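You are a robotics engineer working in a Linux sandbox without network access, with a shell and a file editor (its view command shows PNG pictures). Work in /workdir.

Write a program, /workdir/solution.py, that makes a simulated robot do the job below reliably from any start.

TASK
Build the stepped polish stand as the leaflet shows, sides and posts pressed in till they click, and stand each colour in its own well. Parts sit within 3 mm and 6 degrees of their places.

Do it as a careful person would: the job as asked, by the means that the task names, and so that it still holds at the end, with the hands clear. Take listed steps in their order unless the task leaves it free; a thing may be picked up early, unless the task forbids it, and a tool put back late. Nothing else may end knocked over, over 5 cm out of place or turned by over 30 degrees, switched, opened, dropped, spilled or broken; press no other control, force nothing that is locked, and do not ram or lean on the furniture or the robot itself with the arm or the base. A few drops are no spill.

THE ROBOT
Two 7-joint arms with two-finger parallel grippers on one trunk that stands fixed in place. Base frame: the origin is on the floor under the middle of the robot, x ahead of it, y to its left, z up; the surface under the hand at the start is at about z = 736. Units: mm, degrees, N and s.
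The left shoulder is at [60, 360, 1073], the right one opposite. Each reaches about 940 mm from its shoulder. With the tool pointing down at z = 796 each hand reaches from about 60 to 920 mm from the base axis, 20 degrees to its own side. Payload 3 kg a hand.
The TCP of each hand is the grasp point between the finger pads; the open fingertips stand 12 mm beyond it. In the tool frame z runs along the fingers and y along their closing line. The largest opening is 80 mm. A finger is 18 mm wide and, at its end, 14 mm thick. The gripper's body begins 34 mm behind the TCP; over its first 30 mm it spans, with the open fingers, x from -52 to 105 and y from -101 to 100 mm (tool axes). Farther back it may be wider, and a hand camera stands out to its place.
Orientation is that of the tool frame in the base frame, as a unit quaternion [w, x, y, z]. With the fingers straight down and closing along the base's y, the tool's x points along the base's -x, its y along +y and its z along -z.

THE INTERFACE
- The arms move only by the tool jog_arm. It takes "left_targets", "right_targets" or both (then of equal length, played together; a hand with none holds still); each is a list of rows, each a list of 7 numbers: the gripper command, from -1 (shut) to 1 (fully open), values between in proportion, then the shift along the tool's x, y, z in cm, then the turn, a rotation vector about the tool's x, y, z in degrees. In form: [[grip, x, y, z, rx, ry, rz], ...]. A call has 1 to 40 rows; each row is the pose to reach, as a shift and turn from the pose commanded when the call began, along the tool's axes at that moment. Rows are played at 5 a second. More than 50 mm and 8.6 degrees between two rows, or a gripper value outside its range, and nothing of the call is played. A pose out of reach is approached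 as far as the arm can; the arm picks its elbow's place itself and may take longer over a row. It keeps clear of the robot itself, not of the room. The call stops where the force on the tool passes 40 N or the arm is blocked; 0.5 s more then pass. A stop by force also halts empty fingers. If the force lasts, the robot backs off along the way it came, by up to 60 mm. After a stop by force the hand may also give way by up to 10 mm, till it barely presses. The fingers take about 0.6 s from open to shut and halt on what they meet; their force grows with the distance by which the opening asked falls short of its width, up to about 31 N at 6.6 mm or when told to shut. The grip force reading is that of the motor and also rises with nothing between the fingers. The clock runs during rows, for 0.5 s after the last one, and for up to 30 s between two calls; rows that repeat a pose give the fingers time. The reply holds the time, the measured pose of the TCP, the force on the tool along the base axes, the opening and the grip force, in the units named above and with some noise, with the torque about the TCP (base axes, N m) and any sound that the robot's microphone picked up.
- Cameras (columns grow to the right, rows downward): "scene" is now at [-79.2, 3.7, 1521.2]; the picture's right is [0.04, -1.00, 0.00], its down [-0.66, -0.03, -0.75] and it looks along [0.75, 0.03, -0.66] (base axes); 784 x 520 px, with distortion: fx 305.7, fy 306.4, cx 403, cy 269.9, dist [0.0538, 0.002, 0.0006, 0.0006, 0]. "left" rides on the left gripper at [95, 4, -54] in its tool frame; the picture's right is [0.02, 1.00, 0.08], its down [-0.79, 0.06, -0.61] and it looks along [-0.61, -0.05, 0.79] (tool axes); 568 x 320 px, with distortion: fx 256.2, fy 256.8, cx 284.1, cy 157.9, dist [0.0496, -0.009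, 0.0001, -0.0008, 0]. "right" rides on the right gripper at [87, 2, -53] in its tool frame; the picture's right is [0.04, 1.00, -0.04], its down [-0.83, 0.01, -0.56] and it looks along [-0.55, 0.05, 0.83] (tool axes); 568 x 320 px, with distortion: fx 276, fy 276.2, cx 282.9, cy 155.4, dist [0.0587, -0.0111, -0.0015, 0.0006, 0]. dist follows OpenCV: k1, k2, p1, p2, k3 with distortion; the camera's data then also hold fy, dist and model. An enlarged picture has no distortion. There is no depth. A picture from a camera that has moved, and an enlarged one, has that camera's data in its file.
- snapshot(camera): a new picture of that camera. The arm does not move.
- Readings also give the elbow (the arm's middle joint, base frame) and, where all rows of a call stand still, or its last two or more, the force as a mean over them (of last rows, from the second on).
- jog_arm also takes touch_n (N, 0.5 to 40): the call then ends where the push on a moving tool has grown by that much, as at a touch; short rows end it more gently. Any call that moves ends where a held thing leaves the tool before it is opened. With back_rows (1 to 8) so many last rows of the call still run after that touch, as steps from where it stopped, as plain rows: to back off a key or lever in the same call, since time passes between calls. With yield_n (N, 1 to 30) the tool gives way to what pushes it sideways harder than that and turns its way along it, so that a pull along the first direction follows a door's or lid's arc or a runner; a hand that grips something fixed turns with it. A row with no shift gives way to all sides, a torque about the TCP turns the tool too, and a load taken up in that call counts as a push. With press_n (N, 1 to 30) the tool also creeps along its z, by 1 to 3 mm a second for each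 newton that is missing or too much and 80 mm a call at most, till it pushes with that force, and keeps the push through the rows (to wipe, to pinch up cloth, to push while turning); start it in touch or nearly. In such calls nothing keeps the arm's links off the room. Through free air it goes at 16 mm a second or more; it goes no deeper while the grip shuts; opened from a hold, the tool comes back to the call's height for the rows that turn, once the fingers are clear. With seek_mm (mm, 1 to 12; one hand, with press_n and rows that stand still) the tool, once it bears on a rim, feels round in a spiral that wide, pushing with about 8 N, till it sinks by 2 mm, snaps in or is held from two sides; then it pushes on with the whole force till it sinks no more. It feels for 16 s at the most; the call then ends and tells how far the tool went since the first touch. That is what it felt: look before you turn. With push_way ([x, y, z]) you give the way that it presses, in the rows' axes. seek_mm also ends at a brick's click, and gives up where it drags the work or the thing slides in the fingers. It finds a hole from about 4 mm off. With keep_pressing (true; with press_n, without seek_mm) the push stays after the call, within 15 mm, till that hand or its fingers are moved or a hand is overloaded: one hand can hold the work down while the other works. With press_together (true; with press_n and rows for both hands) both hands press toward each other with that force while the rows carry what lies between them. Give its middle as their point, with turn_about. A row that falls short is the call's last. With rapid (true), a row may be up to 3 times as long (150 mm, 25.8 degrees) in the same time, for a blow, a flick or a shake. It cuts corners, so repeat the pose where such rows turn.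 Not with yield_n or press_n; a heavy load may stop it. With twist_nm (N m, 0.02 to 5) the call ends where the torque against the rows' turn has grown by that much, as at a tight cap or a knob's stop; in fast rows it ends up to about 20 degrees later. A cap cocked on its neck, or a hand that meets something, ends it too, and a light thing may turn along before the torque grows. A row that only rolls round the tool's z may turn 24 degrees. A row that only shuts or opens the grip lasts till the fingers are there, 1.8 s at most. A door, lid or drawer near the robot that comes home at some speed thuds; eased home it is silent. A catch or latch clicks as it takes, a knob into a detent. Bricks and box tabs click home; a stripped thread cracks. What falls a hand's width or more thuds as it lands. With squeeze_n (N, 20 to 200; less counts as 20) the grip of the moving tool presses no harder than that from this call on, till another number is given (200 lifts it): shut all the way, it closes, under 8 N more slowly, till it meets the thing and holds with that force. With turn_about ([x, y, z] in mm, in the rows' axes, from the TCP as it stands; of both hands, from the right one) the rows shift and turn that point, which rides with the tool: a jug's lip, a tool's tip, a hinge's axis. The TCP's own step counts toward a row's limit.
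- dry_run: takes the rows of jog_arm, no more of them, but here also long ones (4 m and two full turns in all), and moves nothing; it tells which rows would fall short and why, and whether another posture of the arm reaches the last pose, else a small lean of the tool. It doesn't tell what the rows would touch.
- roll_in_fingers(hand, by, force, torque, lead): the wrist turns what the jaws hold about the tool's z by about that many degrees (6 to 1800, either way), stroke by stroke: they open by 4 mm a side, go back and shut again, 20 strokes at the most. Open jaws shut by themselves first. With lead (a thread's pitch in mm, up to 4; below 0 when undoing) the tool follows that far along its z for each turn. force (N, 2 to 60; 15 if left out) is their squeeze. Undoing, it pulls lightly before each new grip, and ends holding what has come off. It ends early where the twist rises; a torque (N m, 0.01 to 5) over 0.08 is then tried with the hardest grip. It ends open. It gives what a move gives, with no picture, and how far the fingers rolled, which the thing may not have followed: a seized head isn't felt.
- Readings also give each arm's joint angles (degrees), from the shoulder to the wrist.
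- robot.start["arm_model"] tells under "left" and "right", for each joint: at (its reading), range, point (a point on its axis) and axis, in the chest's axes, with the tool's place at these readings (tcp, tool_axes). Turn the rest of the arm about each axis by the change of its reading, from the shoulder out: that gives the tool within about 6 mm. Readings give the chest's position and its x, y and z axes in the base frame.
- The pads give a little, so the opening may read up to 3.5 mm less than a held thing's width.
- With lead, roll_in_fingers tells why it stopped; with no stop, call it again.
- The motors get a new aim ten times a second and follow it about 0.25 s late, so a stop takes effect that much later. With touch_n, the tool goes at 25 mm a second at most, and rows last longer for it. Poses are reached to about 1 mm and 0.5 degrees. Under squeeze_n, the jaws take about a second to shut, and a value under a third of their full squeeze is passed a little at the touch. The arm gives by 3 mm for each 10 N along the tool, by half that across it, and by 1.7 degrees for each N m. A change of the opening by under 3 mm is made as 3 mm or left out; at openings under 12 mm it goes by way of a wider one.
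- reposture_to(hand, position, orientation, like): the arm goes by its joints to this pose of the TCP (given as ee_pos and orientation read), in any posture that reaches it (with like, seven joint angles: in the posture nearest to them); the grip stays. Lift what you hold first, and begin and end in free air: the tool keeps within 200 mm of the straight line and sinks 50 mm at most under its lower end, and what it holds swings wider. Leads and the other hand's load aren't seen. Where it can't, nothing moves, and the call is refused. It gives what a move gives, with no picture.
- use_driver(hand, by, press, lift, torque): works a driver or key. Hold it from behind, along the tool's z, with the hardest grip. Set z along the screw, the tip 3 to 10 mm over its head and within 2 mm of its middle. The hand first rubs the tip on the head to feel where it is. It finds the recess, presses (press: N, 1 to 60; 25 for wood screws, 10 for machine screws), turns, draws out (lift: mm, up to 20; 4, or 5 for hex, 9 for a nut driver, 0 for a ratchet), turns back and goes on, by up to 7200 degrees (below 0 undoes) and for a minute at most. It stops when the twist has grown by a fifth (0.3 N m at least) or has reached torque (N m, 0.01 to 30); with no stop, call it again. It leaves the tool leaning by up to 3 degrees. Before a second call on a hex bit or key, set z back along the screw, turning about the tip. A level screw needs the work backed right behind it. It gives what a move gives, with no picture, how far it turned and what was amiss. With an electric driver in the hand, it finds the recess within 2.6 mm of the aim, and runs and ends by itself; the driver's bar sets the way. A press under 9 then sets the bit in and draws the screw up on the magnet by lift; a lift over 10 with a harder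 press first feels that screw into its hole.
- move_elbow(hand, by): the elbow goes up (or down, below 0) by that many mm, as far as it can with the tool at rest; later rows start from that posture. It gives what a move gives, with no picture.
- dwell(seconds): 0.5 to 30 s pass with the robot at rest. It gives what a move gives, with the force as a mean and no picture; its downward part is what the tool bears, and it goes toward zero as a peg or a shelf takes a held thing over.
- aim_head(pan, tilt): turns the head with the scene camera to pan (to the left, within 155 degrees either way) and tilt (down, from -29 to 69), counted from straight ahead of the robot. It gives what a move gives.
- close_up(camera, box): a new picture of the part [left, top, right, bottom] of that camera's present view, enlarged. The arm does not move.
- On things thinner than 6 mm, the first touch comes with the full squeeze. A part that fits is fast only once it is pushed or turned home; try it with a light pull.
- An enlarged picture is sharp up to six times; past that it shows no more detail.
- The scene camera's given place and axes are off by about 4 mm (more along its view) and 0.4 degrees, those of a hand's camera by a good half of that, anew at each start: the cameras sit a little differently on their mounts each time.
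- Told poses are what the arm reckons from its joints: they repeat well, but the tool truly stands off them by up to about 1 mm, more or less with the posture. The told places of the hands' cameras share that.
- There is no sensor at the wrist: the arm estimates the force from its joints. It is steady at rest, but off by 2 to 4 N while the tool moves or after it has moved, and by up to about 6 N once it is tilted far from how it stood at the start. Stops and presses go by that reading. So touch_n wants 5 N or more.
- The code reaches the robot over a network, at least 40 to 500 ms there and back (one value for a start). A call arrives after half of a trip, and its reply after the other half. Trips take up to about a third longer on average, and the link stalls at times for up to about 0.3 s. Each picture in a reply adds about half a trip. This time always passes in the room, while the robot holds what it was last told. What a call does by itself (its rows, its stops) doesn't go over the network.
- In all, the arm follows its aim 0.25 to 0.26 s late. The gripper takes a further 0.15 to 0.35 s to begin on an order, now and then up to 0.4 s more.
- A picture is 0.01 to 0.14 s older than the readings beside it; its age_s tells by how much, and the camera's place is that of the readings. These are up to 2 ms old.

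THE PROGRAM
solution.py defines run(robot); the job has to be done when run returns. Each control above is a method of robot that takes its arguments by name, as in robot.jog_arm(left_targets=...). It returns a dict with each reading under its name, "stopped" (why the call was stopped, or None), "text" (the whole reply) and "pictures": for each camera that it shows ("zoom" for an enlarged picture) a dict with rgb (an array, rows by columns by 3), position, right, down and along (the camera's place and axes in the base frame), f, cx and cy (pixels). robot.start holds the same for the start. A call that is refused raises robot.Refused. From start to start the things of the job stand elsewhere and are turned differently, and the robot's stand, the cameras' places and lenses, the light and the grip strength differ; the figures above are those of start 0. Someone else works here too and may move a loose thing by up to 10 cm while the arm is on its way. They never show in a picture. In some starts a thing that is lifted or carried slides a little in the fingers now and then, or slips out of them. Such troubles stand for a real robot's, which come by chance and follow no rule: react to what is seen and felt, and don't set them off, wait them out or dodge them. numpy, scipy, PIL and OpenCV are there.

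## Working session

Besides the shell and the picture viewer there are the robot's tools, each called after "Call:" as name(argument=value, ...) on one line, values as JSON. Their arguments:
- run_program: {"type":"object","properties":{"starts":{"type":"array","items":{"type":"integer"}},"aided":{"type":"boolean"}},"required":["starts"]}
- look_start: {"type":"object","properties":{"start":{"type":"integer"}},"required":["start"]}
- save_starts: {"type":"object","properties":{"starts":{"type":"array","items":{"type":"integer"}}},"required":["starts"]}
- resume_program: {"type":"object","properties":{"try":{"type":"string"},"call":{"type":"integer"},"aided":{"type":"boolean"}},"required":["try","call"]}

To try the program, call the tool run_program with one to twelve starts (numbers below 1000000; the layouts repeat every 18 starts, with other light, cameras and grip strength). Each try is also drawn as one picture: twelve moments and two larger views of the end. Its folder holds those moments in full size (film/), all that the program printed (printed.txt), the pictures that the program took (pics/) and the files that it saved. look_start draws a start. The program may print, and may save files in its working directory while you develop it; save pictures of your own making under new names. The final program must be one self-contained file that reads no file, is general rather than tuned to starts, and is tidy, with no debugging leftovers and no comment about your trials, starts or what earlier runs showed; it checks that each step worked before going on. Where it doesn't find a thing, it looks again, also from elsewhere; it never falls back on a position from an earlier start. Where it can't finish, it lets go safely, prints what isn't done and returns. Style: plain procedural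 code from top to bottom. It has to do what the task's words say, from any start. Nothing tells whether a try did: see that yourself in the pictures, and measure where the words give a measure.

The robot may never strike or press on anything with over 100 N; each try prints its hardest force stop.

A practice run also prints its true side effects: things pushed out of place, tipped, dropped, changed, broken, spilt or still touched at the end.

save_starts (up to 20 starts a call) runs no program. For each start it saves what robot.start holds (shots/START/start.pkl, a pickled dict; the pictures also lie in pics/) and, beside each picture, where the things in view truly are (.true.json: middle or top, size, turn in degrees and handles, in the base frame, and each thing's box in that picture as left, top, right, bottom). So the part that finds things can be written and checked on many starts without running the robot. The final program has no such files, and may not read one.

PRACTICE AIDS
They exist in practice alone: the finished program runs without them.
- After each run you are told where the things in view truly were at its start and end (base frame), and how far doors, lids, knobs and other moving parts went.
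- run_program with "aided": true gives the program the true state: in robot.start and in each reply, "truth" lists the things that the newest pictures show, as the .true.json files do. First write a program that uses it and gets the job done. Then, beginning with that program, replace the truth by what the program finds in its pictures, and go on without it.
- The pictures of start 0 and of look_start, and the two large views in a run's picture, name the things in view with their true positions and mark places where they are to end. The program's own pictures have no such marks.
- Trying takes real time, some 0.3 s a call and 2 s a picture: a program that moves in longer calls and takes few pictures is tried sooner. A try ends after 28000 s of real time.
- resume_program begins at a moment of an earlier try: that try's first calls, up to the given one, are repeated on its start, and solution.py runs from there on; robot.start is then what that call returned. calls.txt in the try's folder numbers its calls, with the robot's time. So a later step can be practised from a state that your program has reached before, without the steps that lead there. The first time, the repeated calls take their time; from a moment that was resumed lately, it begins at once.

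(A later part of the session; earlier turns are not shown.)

```bash
cd /workdir/dev; cat /tmp/a.txt /tmp/b.txt | cut -c1-200 | head -120; cat t30.py
```

```text
0 post 0.39; post 0.81; post [297.65 224.11 233.62 190.09] {}
1 ledge 0.97; post 0.47; post 0.78; post [257.13 225.11 196.1  175.59] {}
2 side 0.31; side 0.81; side [ 404.7   -71.04 -392.7  -390.7 ] {}
3 sign 0; side 0.32; post 0.37; sign 0.78; sign [ 283.14  168.58 -217.11 -244.62]; side 0.82; side [ 417.21  -53.53 -381.69 -399.2 ]; post 0.73; post [240.62 231.12 214.11 233.62] {}
4 post 0.44; post 0.78; post [299.65 289.64 241.12 272.64] {}
5 ledge 0.42; sign 0; post 0.45; ledge 0.86; ledge [ 244.62  115.56 -163.08 -388.19]; sign 0.78; sign [ 220.61  141.57 -195.1  -194.1 ]; post 0.83; post [270.64 284.14 198.6  222.61]; post 0.79; post 
6 bottle 0.49; post 0.43; bottle 0.49; post 0.82; post [157.08 144.57 184.09 115.06]; bottle 0.51 {'bottle': 1}
15 ledge 0.63; post 0.7; ledge 0.88; ledge [ 218.61  222.11  -83.04 -250.12] {}
7 ledge 0.41; bottle 0.47; post 0.34; ledge 0.96; ledge [ 717.86  206.6  -310.15 -147.07]; bottle 0.5; post 0.81; post [331.67 187.09 251.13 243.12]; post 0.44; bottle 0.48; post 0.79; post [147.57 15
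8 side 0.81 {}
9 sign 0.49; side 0.8; post 0.63; sign 0.49; post 0.63; post [107.55  90.55 105.05 131.57]; sign 0.56 {'sign': 1}
10 sign 0.81; side 0.91 {}
11 ledge 0.91; sign 0.82; bottle 0.48; side 0.33; bottle 0.48; side 0.81; side [ 441.22 -196.1  -375.19 -318.66]; bottle 0.74; bottle [ 97.05 -14.51  97.05 -14.51] {}
12 side 0.36; side 0.89; side [ 650.32 -153.58 -248.62 -308.15] {}
13 sign 0; side 0.33; post 0.73; sign 0.8; sign [ 422.71  226.61 -271.64 -277.14]; side 0.87; side [ 498.25  -45.52 -235.62 -244.62] {}
14 post 0.77 {}
from falls import *
import env
log=[]
env.note=lambda *a: log.append(' '.join(str(np.round(x,2) if not isinstance(x,str) else x.strip()) for x in a)) if 'cells' not in a[0] else 0
for j in map(int,sys.argv[1:]):
    views,truth=load_set(*fall_sets()[j]); views=[views[i] for i in (0,1,2,4,5,8,9,3,6,7,10)]; n=len(job.parts); log.clear()
    for fallen,_ in SEARCHES:
        for kind in filter(missing,KIT): find(kind,views,fallen)
    print(j,'; '.join(log).replace('best ','').replace('aright ','')[:400],{k:missing(k) for k in KIT if missing(k)},flush=True)
    job.new=job.parts[n:]; import types; Record.__reduce__=lambda s:(types.SimpleNamespace,(),vars(s))
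    pickle.dump({k:v for k,v in vars(job).items() if k!='grasps'},open(f'jobs/fall{j}.pkl','wb'))
```

```bash
cd /workdir/dev; wc -l src/*.py
```

```text
  282 src/a_shapes.py
  582 src/b_vision.py
  256 src/c_motion.py
  213 src/d_survey.py
  359 src/e_plan.py
  338 src/f_work.py
 2030 total
```

```bash
cd /workdir/dev; cat src/a_shapes.py src/c_motion.py
```

```text
"""Build the stepped polish stand and stand each bottle in the well that the leaflet gives it.

Every part is found by matching a model of its edges to the pictures. It is looked at again
before it is gripped, once more in the fingers above its place, and after it is let go.
Lengths are in mm and angles in degrees; poses are 4 x 4 matrices in the robot's base frame.
A part's own frame has its origin in the middle of its underside, x towards the back of the
finished stand and y towards its left.
"""
import itertools

import cv2
import numpy as np
from scipy.linalg import block_diag
from scipy.ndimage import distance_transform_edt
from scipy.optimize import linear_sum_assignment
from scipy.spatial.transform import Rotation


class Record:
    """Some values under their names."""

    def __init__(self, **values):
        vars(self).update(values)


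X, Y, Z = np.eye(3)
HANDS = ('left', 'right')
CAMERAS = ('scene',) + HANDS
job = Record()  # all that is known about the robot and the work; filled in by begin()


# ---------------------------------------------------------------- poses

def shift(*vector):
    T = np.eye(4)
    T[:3, 3] = np.ravel(vector)
    return T


def turn(axis, degrees=1.0):
    T = np.eye(4)
    T[:3, :3] = cv2.Rodrigues(np.radians(np.asarray(axis, float) * degrees))[0]
    return T


def inverse(T):
    return np.linalg.inv(T)


def apply(T, points):
    return points @ T[:3, :3].T + T[:3, 3]


def from_step(step):
    """The pose for a shift and a rotation vector, six numbers in all."""
    return shift(step[:3]) @ turn(step[3:])


def step_between(A, B):
    """The shift and the rotation vector that lead from pose A to pose B, in A's axes."""
    T = inverse(A) @ B
    return np.r_[T[:3, 3], Rotation.from_matrix(T[:3, :3]).as_rotvec(degrees=True)]


def apart(A, B):
    """The distance and the angle between two poses."""
    step = step_between(A, B)
    return np.linalg.norm(step[:3]), np.linalg.norm(step[3:])


def unit(v):
    return v / np.maximum(np.sqrt((v * v).sum(-1, keepdims=True)), 1e-9)


def bearing(v):
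    return np.degrees(np.arctan2(v[1], v[0]))


def wrapped(degrees):
    return (degrees + 180) % 360 - 180


def grid(*axes):
    return np.stack(np.meshgrid(*axes, indexing='ij'), -1).reshape(-1, len(axes)).astype(float)


# ---------------------------------------------------------------- the parts' shapes
# Sizes are those of the kit's design; job.scale is the measured size of the kit on the table.
# An edge sample holds a point, the edge's direction, the normals of the two faces that meet
# there and, for the outline of a round surface, its radius round that point.

STEPS = ((-47, 26), (0, 56), (47, 86))  # a side's steps: middle and height
BASE_TOP, SEAT_FLOOR = 20, 8
GROOVE_X, GROOVE_Y, SOCKET_X, SOCKET_Y = -14, 100, 74, 70
POST_TOP, FORK_FLOOR = 184, 167.5
LEDGE_TOP, WELL_FLOOR = 14, 4
WELLS_Y = (63, 21, -21, -63)
CAP_TOP = 76
SYMMETRY = {'side': 1, 'post': 2, 'sign': 1, 'ledge': 2, 'bottle': 24}  # about the upright


def line(a, b, normal1, normal2, count=None):
    a, b = np.array(a, float), np.array(b, float)
    count = count or int(2 + np.linalg.norm(b - a) ** 0.6)
    points = a + (b - a) * np.linspace(0.08, 0.92, count)[:, None]
    return np.c_[points, np.tile(np.r_[unit(b - a), normal1, normal2, 0], (count, 1))]


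def rectangle(x0, x1, y0, y1, z, face=Z, outward=1):
    """The four edges of a level face, or with outward = -1 of a hole in it."""
    return [line((x0, y0, z), (x1, y0, z), face, -outward * Y),
            line((x0, y1, z), (x1, y1, z), face, outward * Y),
            line((x0, y0, z), (x0, y1, z), face, -outward * X),
            line((x1, y0, z), (x1, y1, z), face, outward * X)]


def uprights(x, facing, half, z0, z1):
    return [line((x, s * half, z0), (x, s * half, z1), facing * X, s * Y) for s in (-1, 1)]


def ring(y, z, radius, count, outward=0, upward=1):
    """A level circle on a surface that faces so much outward and upward."""
    angle = np.arange(count) * 2 * np.pi / count
    out = np.c_[np.cos(angle), np.sin(angle), 0 * angle]
    normal = unit(outward * out + upward * Z)
    return np.c_[(0, y, z) + radius * out, np.cross(Z, out), normal, normal, 0 * angle]


def flanks(x, heights, radii, count):
    """The two outlines of an upright cone."""
    return [np.linspace(*(np.r_[x, 0, z, Z, Z, Z, s * r] for z, r in zip(heights, radii)), count)
            for s in (-1, 1)]


def skin(low, high, spacing):
    """Points on the faces of a box."""
    points = grid(*(np.linspace(a, b, int((b - a) / spacing) + 2) for a, b in zip(low, high)))
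    return points[(np.isclose(points, low) | np.isclose(points, high)).any(1)]


def shape(edges, boxes, tint=None, core=(), points=None, spacing=9):
    """Edge samples, boxes that hold the part, and inner points that show its tint."""
    if points is None:
        points = np.vstack([skin(low, high, spacing) for low, high in boxes])
    return Record(edges=np.vstack(edges), boxes=np.array(boxes, float), tint=tint,
                  core=np.array(core, float), points=points)


def base_shape():
    edges = rectangle(-92, 92, -115, 115, BASE_TOP)
    for s in (-1, 1):
        for x, y, a, b in ((GROOVE_X, s * GROOVE_Y, 71, 5), (SOCKET_X, s * SOCKET_Y, 8.5, 8.5)):
            edges += rectangle(x - a, x + a, y - b, y + b, BASE_TOP, outward=-1)
    return shape(edges, [((-92, -115, 0), (92, 115, BASE_TOP))], 'wood',
                 grid((-80, 0, 80), (-90, -30, 30, 90), [BASE_TOP]))


def side_shape():
    half, below = 4.4, 0
    edges = rectangle(-70.3, 70.3, -half, half, 0, -Z) + uprights(70.3, 1, half, 0, 86)
    edges.append(line((70.3, -half, 86), (70.3, half, 86), Z, X))
    boxes, core = [], []
    for x, top in STEPS:
        edges += rectangle(x - 23.4, x + 23.4, -half, half, top)[:3]
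        edges += uprights(x - 23.4, -1, half, below, top) + flanks(x, (top + 2, top + 8), (3, 3), 3)
        boxes += [((x - 23.4, -half, 0), (x + 23.4, half, top)),
                  ((x - 2.6, -2.6, top), (x + 2.6, 2.6, top + 12))]
        core += [(x + dx, 0, top - dz) for dx, dz in ((-17, 6), (17, 6), (0, 16))]
        below = top
    return shape(edges, boxes, 'pink', core + [(62, 0, 50), (35, 0, 45), (62, 0, 25)])


def post_shape():
    half = 7.85
    edges = rectangle(-half, half, -half, half, 0, -Z)
    for s in (-1, 1):
        edges += uprights(s * half, s, half, 0, POST_TOP)
        edges.append(line((s * half, -half, POST_TOP), (s * half, half, POST_TOP), Z, s * X))
        edges.append(line((s * 4.7, -half, POST_TOP), (s * 4.7, half, POST_TOP), Z, Z))
        y, face = s * half, s * Y
        edges.append(line((-3, y, FORK_FLOOR), (3, y, FORK_FLOOR), face, face))
        edges += [line((x, y, FORK_FLOOR), (x, y, POST_TOP - 3), face, face) for x in (-3, 3)]
    return shape(edges, [((-half, -half, 0), (half, half, POST_TOP))], 'wood',
                 grid([0], [0], np.linspace(178, 35, 12)))


def sign_shape():
    edges = rectangle(-2.5, 2.5, -100, 100, 54) + rectangle(-2.5, 2.5, -100, 100, 0, -Z)
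    edges += uprights(-2.5, -1, 100, 0, 54) + uprights(2.5, 1, 100, 0, 54)
    edges += [line((2.5 * s, -100, 18.5), (2.5 * s, 100, 18.5), s * X, s * X) for s in (-1, 1)]
    return shape(edges, [((-2.5, -100, 0), (2.5, 100, 54))], 'pink',
                 grid([0], (-92, 92, -72, 72), (8, 13)))


def ledge_shape():
    edges = rectangle(-22, 22, -113, 113, LEDGE_TOP)
    edges += [samples[::3] for samples in rectangle(-22, 22, -113, 113, 0, -Z)]
    edges += [ring(y, LEDGE_TOP, 15.5, 20) for y in WELLS_Y]
    edges += [ring(y, z, 3.65, 10, 0, up) for y in (-GROOVE_Y, GROOVE_Y)
              for z, up in ((0, -1), (LEDGE_TOP, 1))]
    box = (-22, -113, 0), (22, 113, LEDGE_TOP)
    points = np.vstack([skin(*box, 9)] + [ring(y, LEDGE_TOP, 15.5, 20)[:, :3] for y in WELLS_Y])
    for y in WELLS_Y:
        points = points[np.hypot(points[:, 0], points[:, 1] - y) > 15.4]
    return shape(edges, [box], 'wood', grid((-15, 15), (-104, 104, -63, 63, -21, 21), [9]), points)


def bottle_shape():
    edges = [ring(0, CAP_TOP, 8, 20, -1, 0.6), ring(0, 72.5, 8.3, 20, 1, 0.3),
             ring(0, 39.8, 8.9, 16, 1, -0.3), ring(0, 1.2, 13.8, 16, 1, -0.3)]
    edges += flanks(0, (49, 71), (8.9, 8.3), 7) + flanks(0, (6, 30), (14, 14.55), 7)
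    profile = ((0, 13.5), (12, 14), (24, 14.3), (35, 14.5), (48, 9), (62, 8.5), (76, 8.3))
    return shape(edges, [((-14.5, -14.5, 0), (14.5, 14.5, 39)), ((-9, -9, 39), (9, 9, 76))], 'odd',
                 grid([0], [0], (20, 44, 50, 56, 62, 68)), np.vstack([ring(0, z, r, 14)[:, :3] for z, r in profile]))


def on_chart(x, y):
    """Where the leaflet's view from above shows the point x, y of the base."""
    return np.stack([0 * x, 0.369 * y - 100.3, 0.369 * x + 44.7], -1)


def leaflet_shape():
    """An A3 board with the frames of the steps and the outline of the view from above."""
    strokes = [((0, -200, z), (0, 200, z)) for z in (6.5, 94, 180, 267)]
    strokes += [((0, y, 94 if abs(y) == 100 else 6.5), (0, y, 267)) for y in range(-200, 201, 100)]
    board = np.array([(0, 209, 0), (0, -209, 0), (0, -209, 298), (0, 209, 298)])
    chart = on_chart(np.array([-92, -92, 92, 92]), np.array([115, -115, -115, 115]))
    for corners in (board, chart):
        strokes += zip(corners, np.roll(corners, 1, 0))
    return shape([line(a, b, -X, -X, 14) for a, b in strokes], [((0, -210, 0), (3, 210, 298))],
                 spacing=14)


def pads_shape():
    """The pads of the open fingers, in the tool's frame."""
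    strokes = np.array([((8.7, 49.3, -4.4), (8.7, 49.2, 8.5)), ((8.7, 42, 9.15), (8.7, 48, 9.15)),
                        ((8.7, 42, -5.65), (8.7, 48, -5.65)), ((-8.7, 42, -5.6), (-8.7, 48, -5.6))])
    edges = [line(a, b, X, X, 8) for a, b in np.concatenate([strokes, strokes * (1, -1, 1)])]
    return shape(edges, [((-9, -54, -6), (9, 54, 12))])


SHAPES = {'base': base_shape(), 'side': side_shape(), 'post': post_shape(), 'sign': sign_shape(),
          'ledge': ledge_shape(), 'bottle': bottle_shape(), 'leaflet': leaflet_shape(),
          'pads': pads_shape()}


def new_part(kind, T):
    return Record(kind=kind, T=T, placed=False, colour=None)


def size_of(kind):
    return 1.0 if kind in ('leaflet', 'pads') else job.scale


def points_of(kind, T):
    return apply(T, SHAPES[kind].points * size_of(kind))


def boxes_of(kind):
    return SHAPES[kind].boxes * size_of(kind)


def gap_to(boxes, points):
    """The least distance from the points to the boxes; below 0 if one lies inside."""
    if not len(points):
        return np.inf
    out = np.maximum(boxes[:, None, 0] - points, points - boxes[:, None, 1])
    return (np.sqrt((np.maximum(out, 0) ** 2).sum(-1)) + np.minimum(out.max(-1), 0)).min()


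def hand_boxes(hand, opening):
    """Boxes round the fingers, the gripper, its camera and the last link, in the tool's frame."""
    y, camera = opening / 2, job.mount[hand][:3, 3]
    finger = np.array([((-9, y, -9), (9, y + 14, 12)), ((-10, y + 1, -22), (10, y + 21, -9)),
                       ((-11, y + 1, -36), (11, y + 27, -22))])
    mirrored = np.sort(finger * (1, -1, 1), axis=1)
    body = [((-21, -102, -56), (21, 102, -34)), ((-31, -103, -101), (31, 103, -56)),
            ((-53, -26, -92), (-20, 26, -43)), (camera - (24, 18, 27), camera + (21, 18, 17)),
            ((30, -10, -104), (90, 10, -60)),
            ((-45, -28, -165), (45, 28, -100)), ((-28, -45, -165), (28, 45, -100)),
            ((0, 0, -165), (72, 72, -122))]
    return np.concatenate([finger, mirrored, body])


# ---------------------------------------------------------------- the arms: reach and room

SHOULDER = {'left': np.array([60.0, 360, 1073]), 'right': np.array([60.0, -360, 1073])}
OWN_SIDE = {'left': 1, 'right': -1}
OTHER = {'left': 'right', 'right': 'left'}
DOWN = turn(Y, 180)
AMPLE = 25  # more room than this is not looked for


class Setback(Exception):
    """A step did not go as planned; it may be tried again."""


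def wrist_of(hand, T):
    """Where the last link ends, and where the wrist is when it points at the shoulder."""
    link = T[:3, 3] - 207 * T[:3, 2]
    inward = SHOULDER[hand] - link
    return link, link + 88 * unit(inward - (inward @ T[:3, 2]) * T[:3, 2])


def spare_reach(hand, T):
    return 719 - np.linalg.norm(wrist_of(hand, T)[1] - SHOULDER[hand])


def drawn_in(hand, T, by=0.0):
    """The pose, brought nearer to the shoulder by so much, and further if out of reach."""
    inward = (SHOULDER[hand] - T[:3, 3]) * (1, 1, 0)
    T = shift(np.clip(np.linalg.norm(inward) - 430, 0, by) * unit(inward)) @ T
    return shift(1.1 * max(0, 3 - spare_reach(hand, T)) * unit(inward)) @ T


def attitude(hand, T):
    """The tool's lean from upright, as a rotation vector, and its roll against the arm."""
    lean = unit(np.array([T[1, 2], -T[0, 2], 0])) * np.degrees(np.arccos(np.clip(-T[2, 2], -1, 1)))
    yaw = bearing(-(turn(-lean) @ T)[:3, 0])
    middle = -45 * OWN_SIDE[hand]  # of the last joint's range
    return lean, wrapped(yaw - bearing(T[:3, 3] - SHOULDER[hand]) - middle)


def from_attitude(hand, position, lean, roll):
    yaw = roll + bearing(position - SHOULDER[hand]) - 45 * OWN_SIDE[hand]
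    return shift(position) @ turn(lean) @ turn(Z, yaw) @ DOWN


def wrist_joints(hand, T):
    """The wrist's downward bend, and the last joint's turn from its middle, with the elbow up."""
    reach = wrist_of(hand, T)[1] - SHOULDER[hand]
    length, level = np.linalg.norm(reach), unit(np.cross(Z, reach))
    droop = np.degrees(np.arccos(min(1, (length ** 2 + 393 ** 2 - 327 ** 2) / (786 * length)))) + 12
    bend = np.degrees(np.arcsin(apply(turn(level, droop + 90), reach) @ T[:3, 2] / length))
    forearm = apply(turn(level, droop * min(1, 1.2 - max(0, reach @ T[:3, 2] / length))), reach)
    return bend, wrapped(bearing(-forearm @ T[:3, :3]) + 45 * OWN_SIDE[hand])


def strain(hand, T):
    """How near the arm is to the ends of its range at that pose; inf if beyond them."""
    spare = spare_reach(hand, T)
    if spare < 3:
        return np.inf
    bend, roll = wrist_joints(hand, T)
    if bend < -14 or abs(roll) > 158:
        return np.inf
    return 3 * np.exp(-spare / 20) + (max(0, abs(roll) - 110) / 30) ** 2 + (max(0, 18 - bend) / 18) ** 2


def obstacles(*left_out):
    """Points on all known parts but those given."""
    clouds = [points_of(part.kind, part.T) for part in job.parts if part not in left_out]
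    return np.vstack([np.zeros((1, 3))] + clouds)


def headroom(boxes, T):
    """How high the lowest corner of boxes at that pose is over the table."""
    return T[2, 3] + (boxes * T[2, :3]).min(1).sum(1).min() - job.floor


def room_for(boxes, T, cloud):
    """The distance from boxes at that pose to the cloud's points and to the table."""
    local = (cloud - T[:3, 3]) @ T[:3, :3]
    near = ((local > boxes[:, 0].min(0) - AMPLE) & (local < boxes[:, 1].max(0) + AMPLE)).all(1)
    return min(AMPLE, gap_to(boxes, local[near]), headroom(boxes, T))


def clearance(hand, T, opening, cloud, load=None):
    """The room round the hand, the wrist and the load, which is a kind and its pose in the tool."""
    boxes = hand_boxes(hand, opening)
    boxes[6:] += [[-3], [3]]
    link, wrist = wrist_of(hand, T)
    sideways, forearm = np.cross(T[:3, 2], unit(wrist - link)), unit(SHOULDER[hand] - wrist)
    balls = np.array([link, link - 50 * T[:3, 2]] + [wrist + a * sideways + b * forearm
                                                     for a in (-65, 0, 65) for b in (0, 90)])
    squares = (cloud * cloud).sum(1) - 2 * balls @ cloud.T + (balls * balls).sum(1)[:, None]
    room = min(room_for(boxes, T, cloud), headroom(boxes[6:], T) - 6,
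               min(np.sqrt(abs(squares.min())), balls[:, 2].min() - job.floor) - 62)
    return min(room, room_for(boxes_of(load[0]), T @ load[1], cloud)) if load else room


def between(A, B, distance, angle):
    """Poses on the straight way from A to B, at most so far apart; A itself is left out."""
    step = step_between(A, B)
    length, bend = apart(A, B)
    count = int(np.ceil(max(length / distance, bend / angle, 0.1)))
    return [A @ from_step(step * k / count) for k in range(1, count + 1)]


def swing(hand, A, B):
    """Poses from A to B that roll the way that the last joint allows."""
    (lean0, roll0), (lean1, roll1) = attitude(hand, A), attitude(hand, B)
    shares = np.linspace(0, 1, int(abs(roll1 - roll0) / 45) + 3)[1:]
    return [from_attitude(hand, A[:3, 3] + k * (B[:3, 3] - A[:3, 3]), lean0 + k * (lean1 - lean0),
                          roll0 + k * (roll1 - roll0)) for k in shares]


def route(hand, A, B, opening, cloud, load=None):
    """A clear way from A to B, up, in, across, out and down, as a list of legs; or None."""
    ends = [(T[:3, 3], clearance(hand, T, opening, cloud, load) - 1.5) for T in (A, B)]
    low = min(A[2, 3], B[2, 3])
    options = itertools.product((0, 35, 70, 110, 150, 200, 260), (0, 70, 160), (0, 70, 160))
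    options = sorted(options, key=lambda o: 2 * abs(o[0] - 70 * bool(load)) + o[1] + o[2])
    for wanted, (rise, back_a, back_b) in itertools.product((18, 7), options):
        a, b = (shift(0, 0, max(0, low + rise - T[2, 3])) @ T for T in (A, B))
        inner_a, inner_b = drawn_in(hand, a, back_a), drawn_in(hand, b, back_b)
        legs = [[drawn_in(hand, a)], [inner_a], swing(hand, inner_a, inner_b),
                [drawn_in(hand, b)], [B]]
        corners = [A] + [T for leg in legs for T in leg]
        poses = (T for P, Q in zip(corners, corners[1:]) for T in between(P, Q, 12, 5))
        if all(clearance(hand, T, opening, cloud, load)
               >= min(wanted, *(room + 0.06 * max(0, np.linalg.norm(T[:3, 3] - at) - 60)
                                for at, room in ends))
               and spare_reach(hand, T) > 2 for T in poses):
            return [leg for before, leg in zip([[A]] + legs, legs)
                    if len(leg) > 1 or apart(before[-1], leg[0])[0] > 0.01]
    return None


# ---------------------------------------------------------------- the arms: moving

def rows_for(hand, poses, opening):
    """The rows that lead through the poses; their turns go on counting past a half turn."""
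    rows, before = [], np.zeros(6)
    for T in poses:
        step = step_between(job.aim[hand], T)
        if np.linalg.norm(step[3:] - before[3:]) > 180:
            step[3:] -= 360 * unit(step[3:])
        rows.append([min(opening / 40 - 1, 1), *(step[:3] / 10).tolist(), *step[3:].tolist()])
        before = step
    return rows


def in_reach(hand, poses):
    try:
        reply = job.robot.dry_run(**{hand + '_targets': rows_for(hand, poses, job.opening[hand])})
    except job.robot.Refused:
        return False
    return 'fall short' not in reply['text']


def feel_grip():
    """Make sure that a held part is still between the fingers, and bring its pose up to date."""
    held = job.held
    if held and abs(finger_gap(held.hand) - held.width) > 3:
        note('LOST', finger_gap(held.hand), held.width)
        job.held = None
        job.parts.remove(held.part)
        raise Setback('the %s is not in the fingers' % held.part.kind)
    if held:
        held.part.T = tool_pose(held.hand) @ inverse(held.T)


def play(hand, poses, opening=None, **options):
    """Run the hand through poses that lie a row apart."""
    if opening is not None:
        job.opening[hand] = float(opening)
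    for first in range(0, len(poses), 40):
        batch = poses[first:first + 40]
        rows = rows_for(hand, batch, job.opening[hand])
        job.reply = job.robot.jog_arm(**{hand + '_targets': rows}, **options)
        for l in job.reply['text'].split('\n'):
            if 'heard' in l and 'snap' not in l: note('HEARD', l)
        job.clicked |= 'snap' in job.reply['text']
        cut_short = job.reply['stopped'] or 'out of reach' in job.reply['text']
        job.aim[hand] = tool_pose(hand) if cut_short else batch[-1]
        feel_grip()
        if cut_short:
            raise Setback(job.reply['stopped'] or 'the %s arm fell short' % hand)


def move(hand, goal, pace=12, opening=None, **options):
    """Go straight to a pose, by so many mm a row."""
    return play(hand, between(job.aim[hand], goal, pace, min(pace * 2, 8)), opening, **options)


def set_fingers(hand, opening):
    play(hand, [job.aim[hand]], opening)


def follow(hand, legs, opening=None):
    poses = [job.aim[hand]]
    for leg in legs:
        for T in leg:
            poses += between(poses[-1], T, 32, 8)
        poses.append(poses[-1])  # a pause, so that the corner is not cut
    play(hand, poses[1:], opening)
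    distance, angle = apart(job.aim[hand], tool_pose(hand))
    if distance > 2 or angle > 1:
        job.aim[hand] = tool_pose(hand)
    if distance > 6 or angle > 3:
        raise Setback('the %s hand did not arrive' % hand)


def travel(hand, goal, opening=None):
    """Take the hand, with what it holds, to a pose in free air."""
    held = job.held if job.held and job.held.hand == hand else None
    width = finger_gap(hand) if opening is None else opening
    legs = route(hand, job.aim[hand], goal, width, obstacles(held and held.part),
                 held and (held.part.kind, inverse(held.T)))
    if legs is None:
        raise Setback('there is no clear way for the %s hand' % hand)
    follow(hand, legs, opening)


def winding(hand):
    """How far the arm is twisted about itself."""
    return max(map(abs, job.reply[hand + '_joint angles'][0:5:2]))


def park(hand):
    """Take the hand out of the other one's way and the head camera's view, and unwind the arm."""
    goal = shift(SHOULDER[hand]) @ turn(Z, job.pan + 10 * OWN_SIDE[hand]) @ shift(490, 0, -10) @ DOWN
    if apart(job.aim[hand], goal)[0] < 8:
        return
    raised = drawn_in(hand, shift((goal - job.aim[hand])[2, 3] * Z) @ job.aim[hand], 100)
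    wound_up = winding(hand) > 100
    travel(hand, raised if wound_up else goal)
    if wound_up or winding(hand) > 55:
        x, y, z, w = Rotation.from_matrix(goal[:3, :3]).as_quat().tolist()
        job.reply = job.robot.reposture_to(hand=hand, position=goal[:3, 3].tolist(),
                                           orientation=[w, x, y, z], like=[0, 0, 0, 130, 0, 55, 0])
        note('REPOSTURE', wound_up)
        job.aim[hand] = tool_pose(hand)


def park_both():
    for hand in sorted(HANDS, key=lambda hand: job.aim[hand][2, 3]):
        park(hand)


def viewpoint(hand, point, roll, height):
    """A pose, that high over a point, from which the hand's camera looks at it."""
    outward = unit((point - SHOULDER[hand]) * (1, 1, 0))
    T = from_attitude(hand, point + height * Z, 18 * np.cross(outward, Z), roll)
    camera = T @ job.mount[hand]
    aimed_at = camera[:3, 3] + camera[:3, 2] * (point[2] - camera[2, 3]) / camera[2, 2]
    return drawn_in(hand, drawn_in(hand, shift(point - aimed_at) @ T), 15)
```

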